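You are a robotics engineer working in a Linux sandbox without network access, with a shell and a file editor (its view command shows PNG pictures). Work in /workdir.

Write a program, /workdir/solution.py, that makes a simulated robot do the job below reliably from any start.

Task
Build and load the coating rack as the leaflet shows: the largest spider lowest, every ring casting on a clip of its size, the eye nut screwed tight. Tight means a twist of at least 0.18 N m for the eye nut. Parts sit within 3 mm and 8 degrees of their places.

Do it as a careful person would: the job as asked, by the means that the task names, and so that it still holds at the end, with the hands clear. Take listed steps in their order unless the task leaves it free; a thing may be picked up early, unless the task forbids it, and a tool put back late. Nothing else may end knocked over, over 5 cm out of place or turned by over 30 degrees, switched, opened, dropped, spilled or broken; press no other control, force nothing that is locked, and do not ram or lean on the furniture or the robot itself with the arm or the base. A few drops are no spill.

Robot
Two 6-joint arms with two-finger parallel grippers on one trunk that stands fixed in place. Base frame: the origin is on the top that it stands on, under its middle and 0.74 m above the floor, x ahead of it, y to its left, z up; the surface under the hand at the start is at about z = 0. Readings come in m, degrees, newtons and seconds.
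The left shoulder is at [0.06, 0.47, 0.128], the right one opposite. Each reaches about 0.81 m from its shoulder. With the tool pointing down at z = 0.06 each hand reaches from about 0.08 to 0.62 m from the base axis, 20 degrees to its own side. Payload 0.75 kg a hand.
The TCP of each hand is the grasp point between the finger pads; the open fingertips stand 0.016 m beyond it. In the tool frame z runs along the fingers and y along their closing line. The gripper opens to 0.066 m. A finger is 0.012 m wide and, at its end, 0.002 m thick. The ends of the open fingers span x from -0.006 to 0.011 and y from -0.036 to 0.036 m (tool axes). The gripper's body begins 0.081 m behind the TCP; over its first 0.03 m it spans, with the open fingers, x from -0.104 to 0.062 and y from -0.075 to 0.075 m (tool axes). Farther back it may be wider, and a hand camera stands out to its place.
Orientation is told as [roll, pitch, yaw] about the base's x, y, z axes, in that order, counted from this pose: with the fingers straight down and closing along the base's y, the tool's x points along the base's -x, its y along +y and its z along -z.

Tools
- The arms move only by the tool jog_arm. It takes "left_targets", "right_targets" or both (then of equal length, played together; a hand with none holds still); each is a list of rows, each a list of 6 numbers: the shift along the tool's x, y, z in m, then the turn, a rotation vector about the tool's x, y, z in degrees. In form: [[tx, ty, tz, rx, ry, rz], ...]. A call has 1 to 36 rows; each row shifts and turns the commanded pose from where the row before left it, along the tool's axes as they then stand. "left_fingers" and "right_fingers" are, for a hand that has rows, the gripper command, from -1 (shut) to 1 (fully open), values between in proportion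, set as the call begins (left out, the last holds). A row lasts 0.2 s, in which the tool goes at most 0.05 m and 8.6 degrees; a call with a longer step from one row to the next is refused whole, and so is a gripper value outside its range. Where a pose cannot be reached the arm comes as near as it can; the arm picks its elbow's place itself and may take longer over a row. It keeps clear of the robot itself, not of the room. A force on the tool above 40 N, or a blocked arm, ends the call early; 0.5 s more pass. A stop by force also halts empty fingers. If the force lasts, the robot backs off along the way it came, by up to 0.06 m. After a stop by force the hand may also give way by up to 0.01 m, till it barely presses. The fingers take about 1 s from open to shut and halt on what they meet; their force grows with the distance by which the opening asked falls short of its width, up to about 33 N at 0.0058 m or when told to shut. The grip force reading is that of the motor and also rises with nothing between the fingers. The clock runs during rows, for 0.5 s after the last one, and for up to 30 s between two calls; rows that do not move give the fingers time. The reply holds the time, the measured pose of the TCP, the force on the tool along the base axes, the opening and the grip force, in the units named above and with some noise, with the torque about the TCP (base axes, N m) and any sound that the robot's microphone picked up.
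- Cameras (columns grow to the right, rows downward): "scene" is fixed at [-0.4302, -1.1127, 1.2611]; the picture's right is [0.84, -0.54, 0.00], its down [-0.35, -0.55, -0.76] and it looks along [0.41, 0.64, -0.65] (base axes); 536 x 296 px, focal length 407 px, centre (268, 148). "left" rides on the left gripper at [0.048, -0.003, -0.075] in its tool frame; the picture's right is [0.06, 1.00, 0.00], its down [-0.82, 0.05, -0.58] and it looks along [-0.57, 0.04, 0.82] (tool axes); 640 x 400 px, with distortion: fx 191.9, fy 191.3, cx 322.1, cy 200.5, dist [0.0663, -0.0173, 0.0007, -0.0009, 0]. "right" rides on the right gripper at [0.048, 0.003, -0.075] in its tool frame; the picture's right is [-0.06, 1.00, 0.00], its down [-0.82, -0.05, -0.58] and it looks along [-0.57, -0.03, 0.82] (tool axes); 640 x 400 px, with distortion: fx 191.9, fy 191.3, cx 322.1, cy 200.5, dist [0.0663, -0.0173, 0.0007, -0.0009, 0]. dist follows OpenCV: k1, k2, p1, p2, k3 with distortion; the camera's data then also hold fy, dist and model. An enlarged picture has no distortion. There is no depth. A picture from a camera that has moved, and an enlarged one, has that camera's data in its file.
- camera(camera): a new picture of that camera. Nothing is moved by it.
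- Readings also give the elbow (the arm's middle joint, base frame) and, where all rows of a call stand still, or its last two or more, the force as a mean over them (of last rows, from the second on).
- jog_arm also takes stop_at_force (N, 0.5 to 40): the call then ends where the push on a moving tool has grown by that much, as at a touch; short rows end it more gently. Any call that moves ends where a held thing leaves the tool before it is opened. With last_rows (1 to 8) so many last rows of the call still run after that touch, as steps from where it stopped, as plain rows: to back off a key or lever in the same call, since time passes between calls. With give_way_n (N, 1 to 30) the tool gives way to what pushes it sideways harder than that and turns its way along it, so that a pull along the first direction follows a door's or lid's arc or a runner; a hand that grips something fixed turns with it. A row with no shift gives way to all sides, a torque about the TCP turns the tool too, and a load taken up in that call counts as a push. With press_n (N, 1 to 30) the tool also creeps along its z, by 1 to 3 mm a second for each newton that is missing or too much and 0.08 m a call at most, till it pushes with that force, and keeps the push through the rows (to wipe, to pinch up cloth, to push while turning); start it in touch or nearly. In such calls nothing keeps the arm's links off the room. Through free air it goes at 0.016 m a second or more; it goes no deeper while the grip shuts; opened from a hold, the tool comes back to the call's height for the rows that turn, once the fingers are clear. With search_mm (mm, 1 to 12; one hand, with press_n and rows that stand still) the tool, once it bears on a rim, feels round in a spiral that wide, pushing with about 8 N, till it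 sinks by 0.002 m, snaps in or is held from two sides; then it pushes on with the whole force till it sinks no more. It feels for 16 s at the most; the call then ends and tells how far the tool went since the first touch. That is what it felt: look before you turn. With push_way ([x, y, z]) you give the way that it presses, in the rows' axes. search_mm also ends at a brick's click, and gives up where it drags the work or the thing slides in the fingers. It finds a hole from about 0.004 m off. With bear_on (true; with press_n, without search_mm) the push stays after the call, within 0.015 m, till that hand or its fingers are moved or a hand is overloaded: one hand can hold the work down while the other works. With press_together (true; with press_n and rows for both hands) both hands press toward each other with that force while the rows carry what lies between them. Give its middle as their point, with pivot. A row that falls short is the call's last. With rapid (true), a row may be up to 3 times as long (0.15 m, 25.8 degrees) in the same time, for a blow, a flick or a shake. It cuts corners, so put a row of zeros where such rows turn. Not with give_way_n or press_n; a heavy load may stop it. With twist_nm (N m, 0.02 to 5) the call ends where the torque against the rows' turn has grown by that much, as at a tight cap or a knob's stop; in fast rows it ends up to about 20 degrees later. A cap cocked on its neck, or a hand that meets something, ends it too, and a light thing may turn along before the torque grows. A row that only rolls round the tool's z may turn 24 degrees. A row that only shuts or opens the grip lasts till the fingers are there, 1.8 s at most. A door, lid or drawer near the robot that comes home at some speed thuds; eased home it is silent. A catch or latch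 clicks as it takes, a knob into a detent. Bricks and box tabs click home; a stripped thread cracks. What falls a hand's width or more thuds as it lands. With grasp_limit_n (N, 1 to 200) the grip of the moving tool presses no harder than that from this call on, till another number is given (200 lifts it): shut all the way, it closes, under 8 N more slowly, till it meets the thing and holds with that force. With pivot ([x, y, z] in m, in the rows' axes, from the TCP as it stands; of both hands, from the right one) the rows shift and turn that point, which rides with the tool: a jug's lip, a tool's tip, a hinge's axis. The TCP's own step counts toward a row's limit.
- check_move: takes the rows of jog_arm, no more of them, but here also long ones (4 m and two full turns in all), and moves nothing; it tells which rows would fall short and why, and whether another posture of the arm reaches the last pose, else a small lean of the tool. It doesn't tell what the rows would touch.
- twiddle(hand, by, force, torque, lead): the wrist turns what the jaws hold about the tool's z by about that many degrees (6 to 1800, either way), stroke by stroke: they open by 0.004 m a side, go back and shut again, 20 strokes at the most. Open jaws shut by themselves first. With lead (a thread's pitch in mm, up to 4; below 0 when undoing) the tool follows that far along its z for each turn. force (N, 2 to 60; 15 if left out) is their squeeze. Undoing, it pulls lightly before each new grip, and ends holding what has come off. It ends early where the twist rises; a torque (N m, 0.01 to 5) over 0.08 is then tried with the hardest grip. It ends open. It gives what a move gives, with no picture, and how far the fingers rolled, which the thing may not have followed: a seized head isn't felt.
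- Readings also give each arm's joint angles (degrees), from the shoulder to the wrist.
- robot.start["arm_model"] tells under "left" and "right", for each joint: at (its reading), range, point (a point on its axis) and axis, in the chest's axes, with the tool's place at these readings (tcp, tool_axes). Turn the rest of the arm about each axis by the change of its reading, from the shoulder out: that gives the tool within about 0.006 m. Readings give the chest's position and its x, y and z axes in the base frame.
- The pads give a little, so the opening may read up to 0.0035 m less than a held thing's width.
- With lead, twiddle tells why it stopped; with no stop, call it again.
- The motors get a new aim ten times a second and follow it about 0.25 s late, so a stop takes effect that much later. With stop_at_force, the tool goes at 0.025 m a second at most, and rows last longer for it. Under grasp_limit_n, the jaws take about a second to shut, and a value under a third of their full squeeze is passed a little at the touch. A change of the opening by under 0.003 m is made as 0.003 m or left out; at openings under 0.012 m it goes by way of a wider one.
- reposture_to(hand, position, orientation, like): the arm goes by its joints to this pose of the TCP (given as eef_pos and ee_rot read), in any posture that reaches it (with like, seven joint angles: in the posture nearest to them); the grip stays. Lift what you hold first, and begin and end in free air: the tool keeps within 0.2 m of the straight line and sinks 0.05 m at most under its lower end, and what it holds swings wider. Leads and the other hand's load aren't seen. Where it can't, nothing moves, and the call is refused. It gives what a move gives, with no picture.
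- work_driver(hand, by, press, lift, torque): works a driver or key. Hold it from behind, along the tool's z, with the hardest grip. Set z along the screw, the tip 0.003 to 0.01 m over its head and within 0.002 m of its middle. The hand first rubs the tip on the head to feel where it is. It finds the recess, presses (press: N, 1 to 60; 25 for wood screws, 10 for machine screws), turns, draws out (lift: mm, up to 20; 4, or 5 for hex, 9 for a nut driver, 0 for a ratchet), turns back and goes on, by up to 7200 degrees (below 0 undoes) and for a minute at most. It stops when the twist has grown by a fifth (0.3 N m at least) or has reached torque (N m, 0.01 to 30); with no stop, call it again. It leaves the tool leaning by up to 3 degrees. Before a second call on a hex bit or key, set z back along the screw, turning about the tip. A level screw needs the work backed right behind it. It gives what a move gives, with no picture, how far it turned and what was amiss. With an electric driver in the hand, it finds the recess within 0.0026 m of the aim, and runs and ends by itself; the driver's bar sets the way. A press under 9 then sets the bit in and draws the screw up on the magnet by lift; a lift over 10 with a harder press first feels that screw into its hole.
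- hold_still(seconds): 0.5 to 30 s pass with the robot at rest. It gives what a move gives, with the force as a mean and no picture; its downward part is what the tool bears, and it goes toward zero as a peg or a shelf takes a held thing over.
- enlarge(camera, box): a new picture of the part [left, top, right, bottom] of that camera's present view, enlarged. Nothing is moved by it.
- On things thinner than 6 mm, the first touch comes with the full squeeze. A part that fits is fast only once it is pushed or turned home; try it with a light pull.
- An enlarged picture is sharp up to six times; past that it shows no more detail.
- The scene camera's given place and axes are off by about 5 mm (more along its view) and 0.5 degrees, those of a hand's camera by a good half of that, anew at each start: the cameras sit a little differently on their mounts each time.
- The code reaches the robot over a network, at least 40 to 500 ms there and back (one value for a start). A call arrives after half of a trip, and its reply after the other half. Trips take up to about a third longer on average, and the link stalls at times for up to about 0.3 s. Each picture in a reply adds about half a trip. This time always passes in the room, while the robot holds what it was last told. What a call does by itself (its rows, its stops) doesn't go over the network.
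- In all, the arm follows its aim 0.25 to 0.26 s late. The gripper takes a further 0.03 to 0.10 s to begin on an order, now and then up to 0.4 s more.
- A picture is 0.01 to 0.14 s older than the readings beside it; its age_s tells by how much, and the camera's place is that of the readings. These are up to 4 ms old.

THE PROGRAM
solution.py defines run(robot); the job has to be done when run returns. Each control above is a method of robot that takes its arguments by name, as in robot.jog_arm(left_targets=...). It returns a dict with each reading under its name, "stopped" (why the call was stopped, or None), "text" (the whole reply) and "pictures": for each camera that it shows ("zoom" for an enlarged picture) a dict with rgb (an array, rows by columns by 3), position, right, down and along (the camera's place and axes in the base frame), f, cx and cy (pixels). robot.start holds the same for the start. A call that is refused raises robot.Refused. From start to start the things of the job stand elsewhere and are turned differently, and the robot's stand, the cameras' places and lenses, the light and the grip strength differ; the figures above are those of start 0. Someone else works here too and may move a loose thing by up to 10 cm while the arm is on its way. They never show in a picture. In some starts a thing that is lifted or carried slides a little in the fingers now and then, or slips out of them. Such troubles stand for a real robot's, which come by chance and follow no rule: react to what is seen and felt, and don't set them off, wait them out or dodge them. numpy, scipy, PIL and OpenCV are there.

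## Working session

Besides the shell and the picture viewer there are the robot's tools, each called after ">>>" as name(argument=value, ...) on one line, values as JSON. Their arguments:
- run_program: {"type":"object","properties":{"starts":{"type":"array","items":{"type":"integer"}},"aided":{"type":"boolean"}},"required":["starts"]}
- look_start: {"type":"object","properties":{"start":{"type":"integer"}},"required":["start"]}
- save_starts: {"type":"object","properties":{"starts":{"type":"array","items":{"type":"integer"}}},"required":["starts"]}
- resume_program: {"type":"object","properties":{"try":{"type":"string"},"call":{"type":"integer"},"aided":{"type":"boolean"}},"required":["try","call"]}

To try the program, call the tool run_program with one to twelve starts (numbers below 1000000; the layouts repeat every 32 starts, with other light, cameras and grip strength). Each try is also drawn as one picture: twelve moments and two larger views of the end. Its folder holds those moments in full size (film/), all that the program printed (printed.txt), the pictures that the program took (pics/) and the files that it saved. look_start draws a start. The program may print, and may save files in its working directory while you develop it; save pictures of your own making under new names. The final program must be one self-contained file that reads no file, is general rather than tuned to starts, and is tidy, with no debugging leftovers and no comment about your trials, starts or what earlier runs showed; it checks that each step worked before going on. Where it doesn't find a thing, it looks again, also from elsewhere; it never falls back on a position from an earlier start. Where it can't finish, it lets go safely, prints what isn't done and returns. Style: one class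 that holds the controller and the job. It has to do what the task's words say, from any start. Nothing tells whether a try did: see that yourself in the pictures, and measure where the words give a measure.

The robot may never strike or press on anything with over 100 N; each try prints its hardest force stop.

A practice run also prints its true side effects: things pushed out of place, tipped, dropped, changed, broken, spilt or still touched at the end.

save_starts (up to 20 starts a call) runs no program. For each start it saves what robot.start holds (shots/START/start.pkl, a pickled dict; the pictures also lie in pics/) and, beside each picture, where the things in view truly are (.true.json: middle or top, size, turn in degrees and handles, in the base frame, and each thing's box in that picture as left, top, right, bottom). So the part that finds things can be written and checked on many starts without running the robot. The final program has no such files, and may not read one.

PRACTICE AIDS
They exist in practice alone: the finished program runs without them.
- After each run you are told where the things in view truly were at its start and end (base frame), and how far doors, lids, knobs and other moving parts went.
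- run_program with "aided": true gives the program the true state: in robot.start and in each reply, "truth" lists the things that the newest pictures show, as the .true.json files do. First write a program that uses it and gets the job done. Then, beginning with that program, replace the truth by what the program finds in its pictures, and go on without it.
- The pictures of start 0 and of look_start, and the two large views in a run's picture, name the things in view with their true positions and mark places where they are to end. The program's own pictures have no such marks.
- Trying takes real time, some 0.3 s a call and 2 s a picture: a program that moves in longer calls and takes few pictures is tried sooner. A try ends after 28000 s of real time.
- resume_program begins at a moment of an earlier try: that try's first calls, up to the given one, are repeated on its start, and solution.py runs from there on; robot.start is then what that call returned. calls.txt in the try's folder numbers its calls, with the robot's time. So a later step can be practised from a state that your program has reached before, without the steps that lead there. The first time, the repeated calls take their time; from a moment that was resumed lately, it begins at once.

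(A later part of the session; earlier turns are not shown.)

```bash
cd /workdir; cat src/f_plan.py src/g_hands.py src/h_nut.py src/i_job.py src/z_end.py
```

```text
    # ------------------------------------------------------------ planning

    @staticmethod
    def tool_on(pose, grasp):
        """The tool's pose for a grasp; on the table it is raised as far as the fingertips need."""
        tool = pose @ grasp.pose
        if pose[2, 3] > RING_ON_TRAY / 2:
            return tool
        return shift(z=max(0, pose[2, 3] + .7 * MM - carried(tool, FINGERTIP_CORNERS)[:, 2].min())) @ tool

    def strain(self, hand, pose, height, opening, balls):
        """How awkward it is to come down on this pose from a height above it; inf if it can't be done."""
        poses = (pose, shift(z=height) @ pose)
        reach = min(reach_left(hand, pose) for pose in poses)
        if reach < 4 * MM:
            return np.inf
        room = min(room_around(hand, pose, opening, balls) for pose in poses)
        if room < 3 * MM:
            return np.inf
        return 2 * np.exp(-reach / .025) + 6 * np.exp(-room / .007)

    def ways_to(self, thing, goals, grasps, balls):
        """The ways in which a hand can have the thing at one of the goals, the easiest first.
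        grasps: {(hand, index): cost so far}."""
        ways = []
        for (hand, index), cost in grasps.items():
            grasp = thing.shape.grasps[index]
            for goal in goals:
                pose = self.tool_on(goal.pose, grasp)
                strain = self.strain(hand, pose, goal.height, grasp.width + SPARE_OPENING, balls)
                if strain < np.inf:
                    ways.append(SimpleNamespace(cost=cost + goal.cost + strain, thing=thing, hand=hand,
                                                index=index, grasp=grasp, goal=goal))
        return sorted(ways, key=lambda way: way.cost)

    @staticmethod
    def goal(pose, height=HOVER, cost=0.0, seat=None):
        """Where a thing is let go, from how high it comes down, and its seat in the rack, if any."""
        return SimpleNamespace(pose=pose, height=height, cost=cost, seat=seat)

    @staticmethod
    def all_grasps(thing):
        return {(hand, k): grasp.cost for hand in HANDS for k, grasp in enumerate(thing.shape.grasps)}

    @staticmethod
    def cheapest(ways, number):
        grasps = {}
        for way in ways:
            if sum(hand == way.hand for hand, _ in grasps) < number:
                grasps.setdefault((way.hand, way.index), way.cost)
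        return grasps

    def free_spots(self, shape, balls, number):
        """Random places on the bare table, away from the rack, where such a thing could be set down."""
        spots = []
        for _ in range(30 * number):
            pose = flat(*self.random.uniform((.16, -.5, -np.pi), (.46, .5, np.pi))) @ shape.rest
            load = moved_balls(shape.balls, pose)
            if (apart(pose, self.stand.pose) > .14 + shape.radius / 2
                    and all(apart(pose, shift(*base)) > .12 + shape.radius for base in SHOULDER.values())
                    and np.min(cdist(load[:, :3], balls[:, :3]) - balls[:, 3] - load[:, 3:]) > .025):
                spots.append(self.goal(pose))
            if len(spots) == number:
                break
        return spots

    def on_the_way(self, thing, seats, balls, number):
        """Free spots as goals, each with the cost of going on from there to one of the seats."""
        puts = self.cheapest(self.ways_to(thing, seats, self.all_grasps(thing), balls), 10)
        spots = self.free_spots(thing.shape, balls, number)
        for spot in spots:
            onward = self.ways_to(thing, [spot], puts, balls)
            spot.cost = RELAY_COST + (onward[0].cost if onward else 30 + 10 * abs(spot.pose[1, 3]))
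        return spots

    def plan(self, things, seats):
        """The easiest move of one of these things to a seat, or else to a spot on the way there."""
        if things[0].kind == 'lying nut':
            balls = self.obstacles(things[0])
            seats = [self.goal(spot.pose @ NEARLY_UPRIGHT, cost=spot.cost)
                     for spot in self.on_the_way(self.new_thing('nut', None), seats, balls, 150)]
        direct, picks = [], []
        for thing in things:
            balls = self.obstacles(thing)
            picks += self.ways_to(thing, [self.goal(thing.pose)], self.all_grasps(thing), balls)
            own = [way for way in picks if way.thing is thing]
            direct += self.ways_to(thing, seats, self.cheapest(own, 60), balls)
        if not picks:
            raise RuntimeError(f'no hand can get at the {things[0].kind}')
        best = min(direct, key=lambda way: way.cost, default=None)
        if best is None or best.cost > RELAY_COST + min(seat.cost for seat in seats) + 1:
            thing = min(picks, key=lambda way: way.cost).thing
            balls, own = self.obstacles(thing), [way for way in picks if way.thing is thing]
            spots = self.on_the_way(thing, seats, balls, 150)
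            best = min(direct + self.ways_to(thing, spots, self.cheapest(own, 10), balls),
                       key=lambda way: way.cost, default=None)
        if best is None:
            raise RuntimeError(f'no way to bring the {things[0].kind} to its place')
        return best

    def post_seats(self, kind, height):
        """Where a part may be let go on the post: at its seat, or a short slide above it."""
        turns = np.arange(12) * 30 * DEG
        if kind in SPIDERS:
            turns = (np.arange(4) * 90 + SIZES[kind.split()[0]][2]) * DEG
        slides = [slide for slide in (.001, .012, .025, .04) if height + slide < POST_TOP - .005] or [.001]
        seats = [self.stand.pose @ flat(0, 0, yaw, height) for yaw in turns]
        return [self.goal(shift(z=slide) @ seat, ENTRY - height - slide, 20 * slide, seat)
                for seat in seats for slide in slides]

    @staticmethod
    def clip_seat(spider, arm, pose=None):
        """The place of the ring on this arm, with the spider at its own or at the given pose."""
        reach = SIZES[spider.kind.split()[0]][1] * MM
        return (spider.pose if pose is None else pose) @ turn(Z, arm * np.pi / 2) @ shift(reach, 0, RING_ON_ARM)

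    # ------------------------------------------------------------ keeping track of things

    def sight(self, hand, thing, spread, radius=.006, span=.12, picture=None, share=.62):
        """The thing's pose, measured anew near the expected one; None if it isn't there."""
        picture = picture or self.close_up(hand, thing, radius + 3 * MM)
        fit = self.measure(picture, thing, spread, radius, self.yaws_for(thing.shape, span))
        return fit.pose if fit.share > share and fit.count >= 12 else None

    def sight_among(self, hand, thing, poses, otherwise=None):
        """The thing's pose, near whichever of these poses the picture bears out best, if any."""
        picture = self.photograph(hand, np.vstack([carried(pose, thing.shape.edges[:, :3]) for pose in poses]), .005)
        fits = [self.measure(picture, thing, 2 * IN_FINGERS, .003, pose=pose) for pose in poses]
        best = max(fits, key=lambda fit: fit.share * min(1, fit.count / len(thing.shape.edges) / .4))
        return best.pose if best.share > .72 and best.count >= 12 else otherwise

    def best_views(self, hand, thing):
        """Poses from which the hand's camera sees much of a thing on the rack from nearby."""
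        def worth(pose):
            view = dict(self.lens[hand], hand=hand, q=self.joints_for(hand, pose), opening=self.opening(hand))
            share = len(self.visible_edges(view, thing, thing.pose)) / len(thing.shape.edges)
            return share - 2 * norm(self.camera(view)[:3, 3] - thing.pose[:3, 3])

        return sorted(self.viewpoints(hand, thing, 60), key=worth, reverse=True)[:3]

    def sight_from_elsewhere(self, hand, thing):
        for pose in self.best_views(hand, thing):
            self.travel(hand, pose)
            seen = self.sight(hand, thing, ON_POST, .003)
            if seen is not None:
                return seen
        return None

    def forget(self, thing):
        """Has the thing looked for anew; with a ring, also the tray and the other loose rings."""
        lost = [thing] + (self.loose(RINGS + ('tray',)) if thing.kind in RINGS else [])
        self.things = [other for other in self.things if not any(other is one for one in lost)]
        self.last_seen = thing.pose[:2, 3]

    def locate(self, hand, thing, spread):
        pose = self.sight(hand, thing, spread)
        if pose is None:
            self.forget(thing)
            raise RuntimeError(f'the {thing.kind} is not where it was')
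        thing.pose = pose

    def rack_mark(self):
        """What shows the rack's place best from above: its top spider, or else its stand."""
        spiders = [thing for thing in self.all_of(*SPIDERS) if thing.fitted]
        return max(spiders, key=lambda spider: spider.pose[2, 3], default=self.stand)

    def move_rack(self, mark, seen):
        """Shifts the whole rack to where its mark is seen."""
        place = carried(seen, (STUD_TOP if mark is self.stand else .01) * Z)
        yaw = yaw_of(seen @ inv(mark.pose)) * (mark is not self.stand)
        yaw -= np.clip(yaw, -SPIDER_PLAY, SPIDER_PLAY)
        move = flat(*place[:2], yaw) @ shift(*-self.stand.pose[:2, 3])
        for thing in self.things:
            if thing.fitted or thing is self.stand:
                thing.pose = move @ thing.pose

    def find_rack(self, hand):
        """Looks for the rack from high above, and brings the hand back to its place over it."""
        mark, over = self.rack_mark(), inv(self.stand.pose) @ self.tool(hand)
        for side in (0, .1, -.1):
            self.overlook(hand, self.stand.pose[:2, 3] + (0, side))
            seen = self.sight(hand, mark, LOOSELY, .12, np.pi, share=.52)
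            if seen is not None:
                self.move_rack(mark, self.sight_among(hand, mark, [seen], seen))
                self.travel(hand, self.stand.pose @ over)
                return
        raise RuntimeError('could not find the rack')

    def track_rack(self, hand, points=None):
        """Measures the rack's mark, or its part round these points, as this hand sees it now."""
        mark = self.rack_mark()
        for last in (False, True):
            view = mark.shape.edges[:, :3] if points is None else points
            picture = self.photograph(hand, carried(mark.pose, view), .008 if points is None else .02)
            seen = self.sight(hand, mark, ON_POST, .003, .06, picture)
            if seen is not None:
                self.move_rack(mark, seen)
                return seen
            if not last:
                self.find_rack(hand)
        return mark.pose

    def confirm(self, hand, thing, seen, others):
        """Makes sure that a thing which was let go sits on its seat. If not, it counts as loose
        again, at whichever of the other poses it is seen."""
        seat = thing.pose
        seen = self.sight_among(hand, thing, others) if seen is None else seen
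        seen = self.sight_from_elsewhere(hand, thing) if seen is None else seen
        if seen is None:
            self.forget(thing)
            raise RuntimeError(f'the {thing.kind} is not in its place')
        if not self.sits_at(seen, seat):
            thing.pose = seen
            raise RuntimeError(f'the {thing.kind} does not sit right')

    @staticmethod
    def sits_at(seen, seat):
        """Whether a measured pose is the seat's, as far as the camera can tell."""
        off = inv(seat) @ seen
        return norm(off[:2, 3]) < 4 * MM and abs(off[2, 3]) < 5 * MM and off[2, 2] > np.cos(10 * DEG)

    # ------------------------------------------------------------ picking and placing

    def pick(self, hand, thing, grasp):
        self.park(OTHER[hand])
        self.set_fingers(hand, grasp.width + SPARE_OPENING)
        self.travel(hand, shift(z=HOVER) @ self.tool_on(thing.pose, grasp))
        for height in (.012, 0):
            self.locate(hand, thing, RESTING)
            goal = shift(z=height) @ self.tool_on(thing.pose, grasp)
            self.glide(hand, goal)
            self.settle(hand, goal, 1.5 * MM if height else .6 * MM)
        self.set_fingers(hand, 0)
        centred = shift(y=(inv(goal) @ self.tool(hand))[1, 3]) @ inv(self.tool(hand)) @ thing.pose
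        self.held[hand], thing.grip, thing.width = thing, centred, grasp.width
        self.rise(hand, HOVER)
        self.check_grip(hand)

    def holding(self, hand):
        return self.held[hand] is not None and self.opening(hand) > self.held[hand].width / 2

    def check_held(self, hand):
        if not self.holding(hand):
            raise RuntimeError(f'the {self.held[hand].kind} is not in the fingers')

    def check_grip(self, hand):
        """Measures how the held thing lies in the fingers now; the nut mirrors them too much for that."""
        self.check_held(hand)
        thing = self.held[hand]
        if thing.kind in NUTS:
            return
        pose = self.sight(hand, thing, IN_FINGERS, .004)
        if pose is None:
            slips = [shift(*PAD + slide * Z) @ turn(Y, swing * DEG) @ shift(*-PAD)
                     for slide in (-.003, 0, .003, .006) for swing in range(-30, 31, 10)]
            pose = self.sight_among(hand, thing, [self.tool(hand) @ slip @ thing.grip for slip in slips])
        if pose is None:
            raise RuntimeError(f'the {thing.kind} has shifted in the fingers')
        thing.grip = inv(self.tool(hand)) @ pose

    def carry(self, hand, pose):
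        self.travel(hand, pose @ inv(self.held[hand].grip))
        self.check_grip(hand)

    def bring(self, hand, pose, within=None):
        """Takes the held thing straight to this pose; False if something holds it up."""
        thing = self.held[hand]
        goal = pose @ inv(thing.grip)
        if self.glide(hand, goal) and within:
            self.settle(hand, goal, within)
        self.check_held(hand)
        short = self.pose_of(thing)[2, 3] - pose[2, 3]
        return short + self.reply[hand + '_wrist_force'][2] * .5 * MM < 5 * MM

    def release(self, hand, pose, height):
        """Lets go of the thing, which comes to rest at this pose, and lifts the hand off it."""
        thing = self.held[hand]
        thing.pose, self.held[hand] = pose, None
        self.set_fingers(hand, thing.width + SPARE_OPENING)
        self.rise(hand, height)

    def set_down(self, hand, spot):
        thing = self.held[hand]
        self.carry(hand, shift(z=HOVER) @ spot)
        tips = carried(spot @ inv(thing.grip), FINGERTIP_CORNERS)[:, 2].min()
        low = shift(z=max(.5 * MM, MM - tips)) @ spot
        self.bring(hand, shift(z=7 * MM) @ low, 1.5 * MM)
        self.bring(hand, low)
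        if thing.kind == 'lying nut' and spot[2, 2] > .5:
            thing.kind, thing.shape, spot = 'nut', SHAPES['nut'], spot @ inv(NEARLY_UPRIGHT)
        self.release(hand, spot, HOVER)

    def lower_on_post(self, hand, goal):
        """Takes the held thing over the stud and down to the goal. Returns its seat."""
        thing, height = self.held[hand], goal.pose[2, 3]
        self.carry(hand, shift(z=goal.height) @ goal.pose)
        before = self.stand.pose
        self.track_rack(hand)
        move = self.stand.pose @ inv(before)
        self.bring(hand, shift(z=STUD_TOP + .004 - height) @ move @ goal.pose, .5 * MM)
        levels = np.r_[STUD_TOP - .006, STUD_TOP - .016, np.arange(POST_TOP - .005, 0, -.018)]
        for level in np.r_[levels[levels > height + .004], height]:
            pose = shift(z=level - height) @ move @ goal.pose
            if not any(self.bring(hand, pose @ turn(Z, wiggle * DEG)) for wiggle in (0, 4, -4, 0)):
                raise RuntimeError(f'the {thing.kind} does not go down the post')
        return move @ goal.seat

    def put_on_post(self, hand, goal):
        thing = self.held[hand]
        self.release(hand, self.lower_on_post(hand, goal), goal.height)
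        stuck = [shift(z=height) @ thing.pose for height in np.arange(0, POST_TOP + .005 - thing.pose[2, 3], .004)]
        self.confirm(hand, thing, self.sight(hand, thing, ON_POST, 0), stuck)

    def put_on_clip(self, hand, spider, arm):
        ring = self.held[hand]
        self.carry(hand, shift(z=OVER_CLIP) @ self.clip_seat(spider, arm))
        ends = carried(turn(Z, arm * np.pi / 2), np.outer((0, spider.shape.radius), X))
        seat = self.clip_seat(spider, arm, self.track_rack(hand, ends))
        self.bring(hand, shift(z=.016) @ seat, .8 * MM)
        if not self.bring(hand, shift(z=1.5 * MM) @ seat, .8 * MM):
            raise RuntimeError(f'the {ring.kind} does not go over its clip')
        self.release(hand, seat, OVER_CLIP)
        perched = [seat @ shift(z=height) @ turn(axis, tilt * DEG) for height in (0, .005, .01, .014)
                   for axis in (X, Y) for tilt in (-30, -15, 0, 15, 30)]
        self.confirm(hand, ring, self.sight(hand, ring, ON_POST), perched)

    def put_away(self, hand):
        """Frees the hand: lifts it off the rack and sets what it still holds on a bare spot."""
        tool = self.tool(hand)
        self.rise(hand, max(.02, ENTRY + .03 - tool[2, 3]) if apart(tool, self.stand.pose) < .05 else .03)
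        thing = self.held[hand]
        if thing is None:
            return
        if self.holding(hand):
            balls = self.obstacles()
            spot = min((spot.pose for spot in self.free_spots(thing.shape, balls, 150)), key=lambda spot:
                       self.strain(hand, spot @ inv(thing.grip), HOVER, thing.width + SPARE_OPENING, balls))
            self.travel(hand, shift(z=HOVER) @ spot @ inv(thing.grip))
            self.glide(hand, shift(z=4 * MM) @ spot @ inv(thing.grip))
        self.release(hand, self.pose_of(thing), HOVER)
        self.forget(thing)

    # ------------------------------------------------------------ screwing

    def wrist_angle(self, hand):
        """The last joint's angle, counted clockwise as seen from above."""
        return SENSE[hand] * self.joints(hand)[5]

    def roll(self, hand, angle, pitch=PITCH):
        """Turns the wrist alone, and follows a thread. Returns the twist that is then felt."""
        shares = np.linspace(0, 1, int(abs(angle) / (7 * DEG)) + 2)[1:]
        poses = [self.aim[hand] @ flat(0, 0, share * angle, share * pitch * angle / (2 * np.pi))
                 for share in shares]
        self.drive(hand, [solve_joints(hand, pose) for pose in poses], rest=2)
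        return self.reply[hand + '_torque'][2]

    def stroke(self, hand, running, step):
        """One clockwise stroke, in small steps once the nut resists; True if it is tight then.
        running: the twists felt so far while it ran freely."""
        felt = [0.0, 0.0]
        while np.mean(felt[-2:]) < TIGHT:
            left = WRIST_RANGE - self.wrist_angle(hand)
            if left < 3 * DEG or len(felt) > 60:
                return False
            twist = self.roll(hand, min(left, 2 * DEG if max(felt[-2:]) > .35 * TIGHT else step))
            felt.append(twist - np.median(running))
            if felt[-1] < .35 * TIGHT:
                running.append(twist)
        return True

    def regrip(self, hand, nut):
        """Takes the open hand half a turn back, grips the eye by its flats and bears down on it."""
        yaw = yaw_of(self.tool(hand) @ DOWN)
        for share in (0, .5, 1):
            goal = flat(*nut.pose[:2, 3], yaw + share * np.pi, nut.pose[2, 3]) @ ON_EYE
            self.glide(hand, goal, pace=1, rest=0)
        self.settle(hand, goal, MM, 4)
        self.set_fingers(hand, 0)
        if self.opening(hand) < 2.5 * MM:
            raise RuntimeError('the eye nut is not on its stud')
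        self.glide(hand, shift(z=-5 * MM) @ goal)

    def screw_down(self, hand, nut):
        """Runs the gripped nut down in half turns until it is tight."""
        self.roll(hand, -WRIST_RANGE - self.wrist_angle(hand), 0)
        running, turns, tight = [0.0], 0.0, False
        for count in range(14):
            if count:
                self.regrip(hand, nut)
            begun = self.wrist_angle(hand)
            tight = self.stroke(hand, running, (20 if turns < 2 else 8) * DEG)
            turns += (self.wrist_angle(hand) - begun) / (2 * np.pi)
            nut.pose[2, 3] = max(self.stack_height(), THREAD_START - turns * PITCH)
            self.set_fingers(hand, CLEAR_OF_EYE)
            if tight:
                break
        self.rise(hand, .06)
        if not tight:
            raise RuntimeError('the eye nut does not get tight')
        if turns * PITCH < (THREAD_START - self.stack_height()) / 2:
            raise RuntimeError('the eye nut jams before it is down')
        self.nut_tight = True

    # ------------------------------------------------------------ the job

    def loose(self, kinds):
        return [thing for thing in self.all_of(*kinds) if not thing.fitted]

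    def install(self, kinds, seats, fit_in):
        """Brings one loose thing of these kinds to one of the seats(). Returns it and the hand used."""
        for _ in range(10):
            hands = HANDS if self.last_seen[1] > 0 else HANDS[::-1]
            self.search(hands, STOCK, [self.last_seen])
            astray = [thing for thing in self.loose(kinds) if thing.pose[2, 3] > RING_ON_TRAY + 3 * MM]
            way = self.plan(astray or self.loose(kinds), seats())
            try:
                self.pick(way.hand, way.thing, way.grasp)
                if way.goal.seat is None:
                    self.set_down(way.hand, way.goal.pose)
                    continue
                fit_in(way.hand, way.goal)
                way.thing.fitted = True
                return way.thing, way.hand
            except RuntimeError as trouble:
                print(f'Trying again: {trouble}.')
                self.put_away(way.hand)
        raise RuntimeError(f'the {kinds[0]} would not go to its place')

    def stack_height(self):
        return FLANGE_TOP + sum(thing.shape.height for thing in self.things
                                if thing.fitted and thing.kind not in RINGS + NUTS)

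    def stack(self, kind):
        return self.install((kind,), lambda: self.post_seats(kind, self.stack_height()), self.put_on_post)[0]

    def load(self, spider, arm):
        def seats():
            seat = self.clip_seat(spider, arm)
            return [self.goal(seat, OVER_CLIP, seat=seat)]

        self.install((spider.kind.replace('spider', 'ring'),), seats,
                     lambda hand, _: self.put_on_clip(hand, spider, arm))

    def fasten(self):
        def start_nut(hand, goal):
            seat = self.lower_on_post(hand, goal)
            self.bring(hand, shift(z=-MM) @ seat)
            self.held[hand].pose, self.held[hand] = seat, None

        nut, hand = self.install(NUTS, lambda: self.post_seats('nut', THREAD_START), start_nut)
        self.screw_down(hand, nut)

    def build(self):
        self.survey()
        for size in SIZES:
            self.stack('spacer')
            spider = self.stack(size + ' spider')
            for arm in range(4):
                self.load(spider, arm)
        self.stack('collar')
        self.fasten()

    def not_done(self):
        parts = {'spacer': 3, 'collar': 1, **dict.fromkeys(SPIDERS, 1), **dict.fromkeys(RINGS, 4)}
        missing = {kind: number - sum(thing.fitted for thing in self.all_of(kind)) for kind, number in parts.items()}
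        return ([f'{number} x {kind} not fitted' for kind, number in missing.items() if number]
                + ['eye nut not tight'] * (not self.nut_tight))

    def run(self):
        try:
            self.build()
        except (RuntimeError, self.robot.Refused) as trouble:
            print(f'Stopping: {trouble}.')
        for hand in HANDS:
            try:
                if self.held[hand]:
                    self.put_away(hand)
                self.set_fingers(hand, max(self.opening(hand), CLEAR_OF_EYE))
                self.park(hand)
            except (RuntimeError, self.robot.Refused) as trouble:
                print(f'Could not clear the {hand} hand: {trouble}.')
        left = self.not_done()
        print('Not done: ' + ', '.join(left) + '.' if left else 'The rack is built and loaded, its eye nut tight.')

def run(robot):
    RackBuilder(robot).run()
```

```bash
cd /workdir; cat dev/wrap.py dev/full.py dev/rest.py dev/x12.py; ls runs | tail -30
```

```text
# ---- development wrapper
import pickle, time, traceback, base64, zlib
np.set_printoptions(precision=1,suppress=True,linewidth=170)
class Spy:
    def __init__(s,robot): s.r=robot; s.log=[]; s.n=0; s.start=robot.start; s.Refused=robot.Refused; s.truth=robot.start.get('truth')
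    def __getattr__(s,name):
        f=getattr(s.r,name)
        def g(**kw):
            s.n+=1; r=f(**kw); s.truth=r.get('truth') or s.truth
            if name not in ('camera','enlarge'):
                s.log.append(dict(kind='call',n=s.n,name=name,kw=kw,r={k:v for k,v in r.items() if k not in('pictures','truth')}))
                if 'out of reach' in r['text']: print('  #',s.n,[l[50:160] for l in r['text'].split('\n') if 'out of reach' in l])
                if r.get('stopped') or 'icrophone' in r['text'] or 'sound' in r['text']: print('  #',s.n,name,'STOPPED' if r.get('stopped') else '',r.get('stopped'),[l for l in r['text'].split('\n') if 'sound' in l or 'icrophone' in l])
            return r
        return g
def tw(T): return to_twist(T)*[1e3,1e3,1e3,57.3,57.3,57.3]
class Dev(RackBuilder):
    def photograph(s,hand,*a,**k):
        p=super().photograph(hand,*a,**k); p['n']=s.robot.n
        s.robot.log.append(dict(kind='pic',n=p['n'],pic={k:v for k,v in p.items() if k not in('image','rgb')},jpg=cv2.imencode('.jpg',p['rgb'],[1,97,cv2.IMWRITE_JPEG_SAMPLING_FACTOR,cv2.IMWRITE_JPEG_SAMPLING_FACTOR_444])[1],cam=s.camera(p),truth=s.robot.truth)); return p
    def measure(s,picture,thing,*a,**k):
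        before=s.pose_of(thing); f=super().measure(picture,thing,*a,**k)
        s.robot.log.append(dict(kind='fit',n=picture['n'],what=thing.kind,before=before,pose=f.pose,share=f.share,count=f.count,uv=f.outline.uv.astype('f2') if f.count else None,good=f.good if f.count else None))
        return f
    def settle(s,hand,goal,*a,**k):
        n=s.robot.n; ok=super().settle(hand,goal,*a,**k)
        s.robot.log.append(dict(kind='settle',n=s.robot.n,calls=s.robot.n-n,ok=ok,err=tw(inv(goal)@s.tool(hand)))); return ok
    def plan(s,*a,**k):
        w=super().plan(*a,**k); P=w.goal.pose@w.grasp.pose
        s.note('plan',thing=w.thing.kind,hand=w.hand,cost=w.cost,tilt=np.arccos(min(1,-P[2,2]))/DEG,at=w.thing.pose,goal=w.goal)
        print('%d%s%s '%(s.robot.n,''.join(x[0] for x in w.thing.kind.split()).upper(),'' if w.goal.seat is not None else '>'),end='')
        return w
    def note(s,what,**k): s.robot.log.append(dict(kind='note',n=s.robot.n,what=what,**k))
    def confirm(s,hand,thing,seen,others):
        s.note('confirm',thing=thing.kind,off=None if seen is None else tw(inv(thing.pose)@seen))
        if seen is None: print(' [%d unseen %s]'%(s.robot.n,thing.kind))
        super().confirm(hand,thing,seen,others)
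    def check_grip(s,hand):
        t=s.held[hand]; g=t.grip; super().check_grip(hand); d=tw(t.grip@inv(g)); s.note('grip',thing=t.kind,off=d)
        if norm(d[:3])>3.5 or norm(d[3:])>9: print(' [%d grip %s]'%(s.robot.n,d))
    def move_rack(s,mark,seen):
        a=s.stand.pose; super().move_rack(mark,seen); d=tw(inv(a)@s.stand.pose); s.note('rack',off=d)
        if norm(d[:3])>3 or abs(d[5])>3: print(' [%d rack %s]'%(s.robot.n,d))
    def find_rack(s,hand): print(' [%d find rack]'%s.robot.n); super().find_rack(hand)
    def put_away(s,hand): print(' [%d put away]'%s.robot.n); super().put_away(hand)
    tq=[]
    def stroke(s,hand,running,step):
        s.tq=[]; r=super().stroke(hand,running,step); s.note('stroke',tq=s.tq)
        print(' |%d'%len(s.tq),end='')
        if r or max(s.tq,default=0)>.15: print(' ',' '.join('%.0f'%(x*100) for x in s.tq),'base %.2f'%np.median(running))
        return r
    def roll(s,*a): r=super().roll(*a); s.tq.append(r); return r
    def survey(s): super().survey(); s.snap('found')
    def install(s,kinds,*a):
        s.snap('%d'%sum(t.fitted for t in s.things)); return super().install(kinds,*a)
    def snap(s,name):
        d={k:v for k,v in s.__dict__.items() if k not in('robot','reply','lens')}
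        d['reply']={k:v for k,v in s.reply.items() if k not in('pictures','truth')}
        d['lens']={h:dict(p,rgb=None) for h,p in s.lens.items()}
        for _,_,_,f in s.sightings: f.outline=f.good=None
        sh=[t.shape for t in s.things]
        for t in s.things: t.shape=None
        s.robot.log.append(dict(kind='snap',n=s.robot.n,name=name,data=zlib.compress(pickle.dumps(d))))
        for t,x in zip(s.things,sh): t.shape=x
    def restore(s,data):
        s.__dict__.update(pickle.loads(zlib.decompress(base64.b64decode(data))))
        for t in s.things: t.shape=SHAPES[t.kind]
        for p in s.lens.values(): p['rgb']=np.zeros((400,640,3),'u1')
        s.__dict__.setdefault('nut_tight',False); s.__dict__.setdefault('last_seen',np.zeros(2))
        if not hasattr(s,'reply'): s.reply=s.robot.r.start if 'left_eef_pos' in s.robot.r.start else s.robot.hold_still(seconds=.5)
    def show(s):
        for h in HANDS: e=s.errors[h]; print(h,'off',e[:6]/DEG,'sag',e[6:12],'mount',e[12:]*[1e3,1e3,1e3,57,57,57])
        print('; '.join('%s %s %.0f'%(t.kind,(s.middle(t)*1e3).round().astype(int),yaw_of(t.pose)/DEG) for t in s.things if 'ring' not in t.kind), ''.join(t.kind[0] for t in s.things if 'ring' in t.kind))
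def run(robot):
    t=time.process_time()
    if 'STATE' in globals():
        b=Dev.__new__(Dev); b.robot=Spy(robot); b.robot.n=STATE_N; b.restore(STATE)
    else: b=Dev(Spy(robot))
    try: experiment(b)
    except Exception: traceback.print_exc(file=__import__('sys').stdout)
    print('cpu',round(time.process_time()-t),'calls',b.robot.n)
    pickle.dump(b.robot.log,open('log.pkl','wb'))
def experiment(b): b.run()
def experiment(b):
    n=[sum(t.fitted for t in b.things)]; inst=b.install
    def install(kinds,*a):
        if n[0]>0:
            n[0]-=1; return [t for t in b.all_of(*kinds) if t.fitted][0],None
        return inst(kinds,*a)
    b.__class__=type('R',(Dev,),dict(survey=lambda s:None,install=lambda s,k,*a:install(k,*a)))
    b.run()
def experiment(b):
    np.set_printoptions(precision=2)
    drive=b.drive; b.park("right"); b.park("left")
    def rdrive(hand,commands,**k):
        q=commands[0]; b.aim[hand]=aim=chain(hand,q)[0]
        b.reply=b.robot.reposture_to(hand=hand, position=aim[:3, 3].tolist(),
                orientation=Rotation.from_matrix((aim @ DOWN)[:3, :3]).as_euler('xyz', True).tolist(),like=(np.insert(q,2,0)/DEG).tolist())
        if show: print('    ',(q-b.joints(hand))/DEG,b.reply['time_s'])
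        return True
    for h in HANDS:
      for mode in ('jog','rep'):
        r=np.random.default_rng(0); b.lag_learned[h]*=0; out=[]
        for k in range(10):
            g=flat(r.uniform(.28,.33),-SENSE[h]*r.uniform(-.02,.08),r.uniform(-1,1),r.uniform(.2,.22))@DOWN
            if k==0: b.travel(h,shift(z=.02)@g)
            else: b.glide(h,shift(z=.02)@g,1)
            b.glide(h,g); n=b.robot.n; show=(k==1 and h=='right')
            if mode=='rep': b.drive=rdrive
            b.settle(h,g); b.drive=drive
            out.append('%d:%.1f'%(b.robot.n-n,norm(tw(inv(g)@b.tool(h))[:3])))
        print(h,mode,round(b.joints(h)[2]/DEG),*out)
      b.park(h)
015_start4
015_start7
016_start11
017_start11
018_start11
019_start11
020_start11
021_start11
022_start11
023_start11
024_start11
025_start11
026_start11
027_start11
028_start0
028_start11
028_start2
028_start7
029_start11
030_start0
030_start12
030_start13
030_start2
030_start23
030_start31
030_start4
030_start7
031_start2
032_start23
033_start23
```

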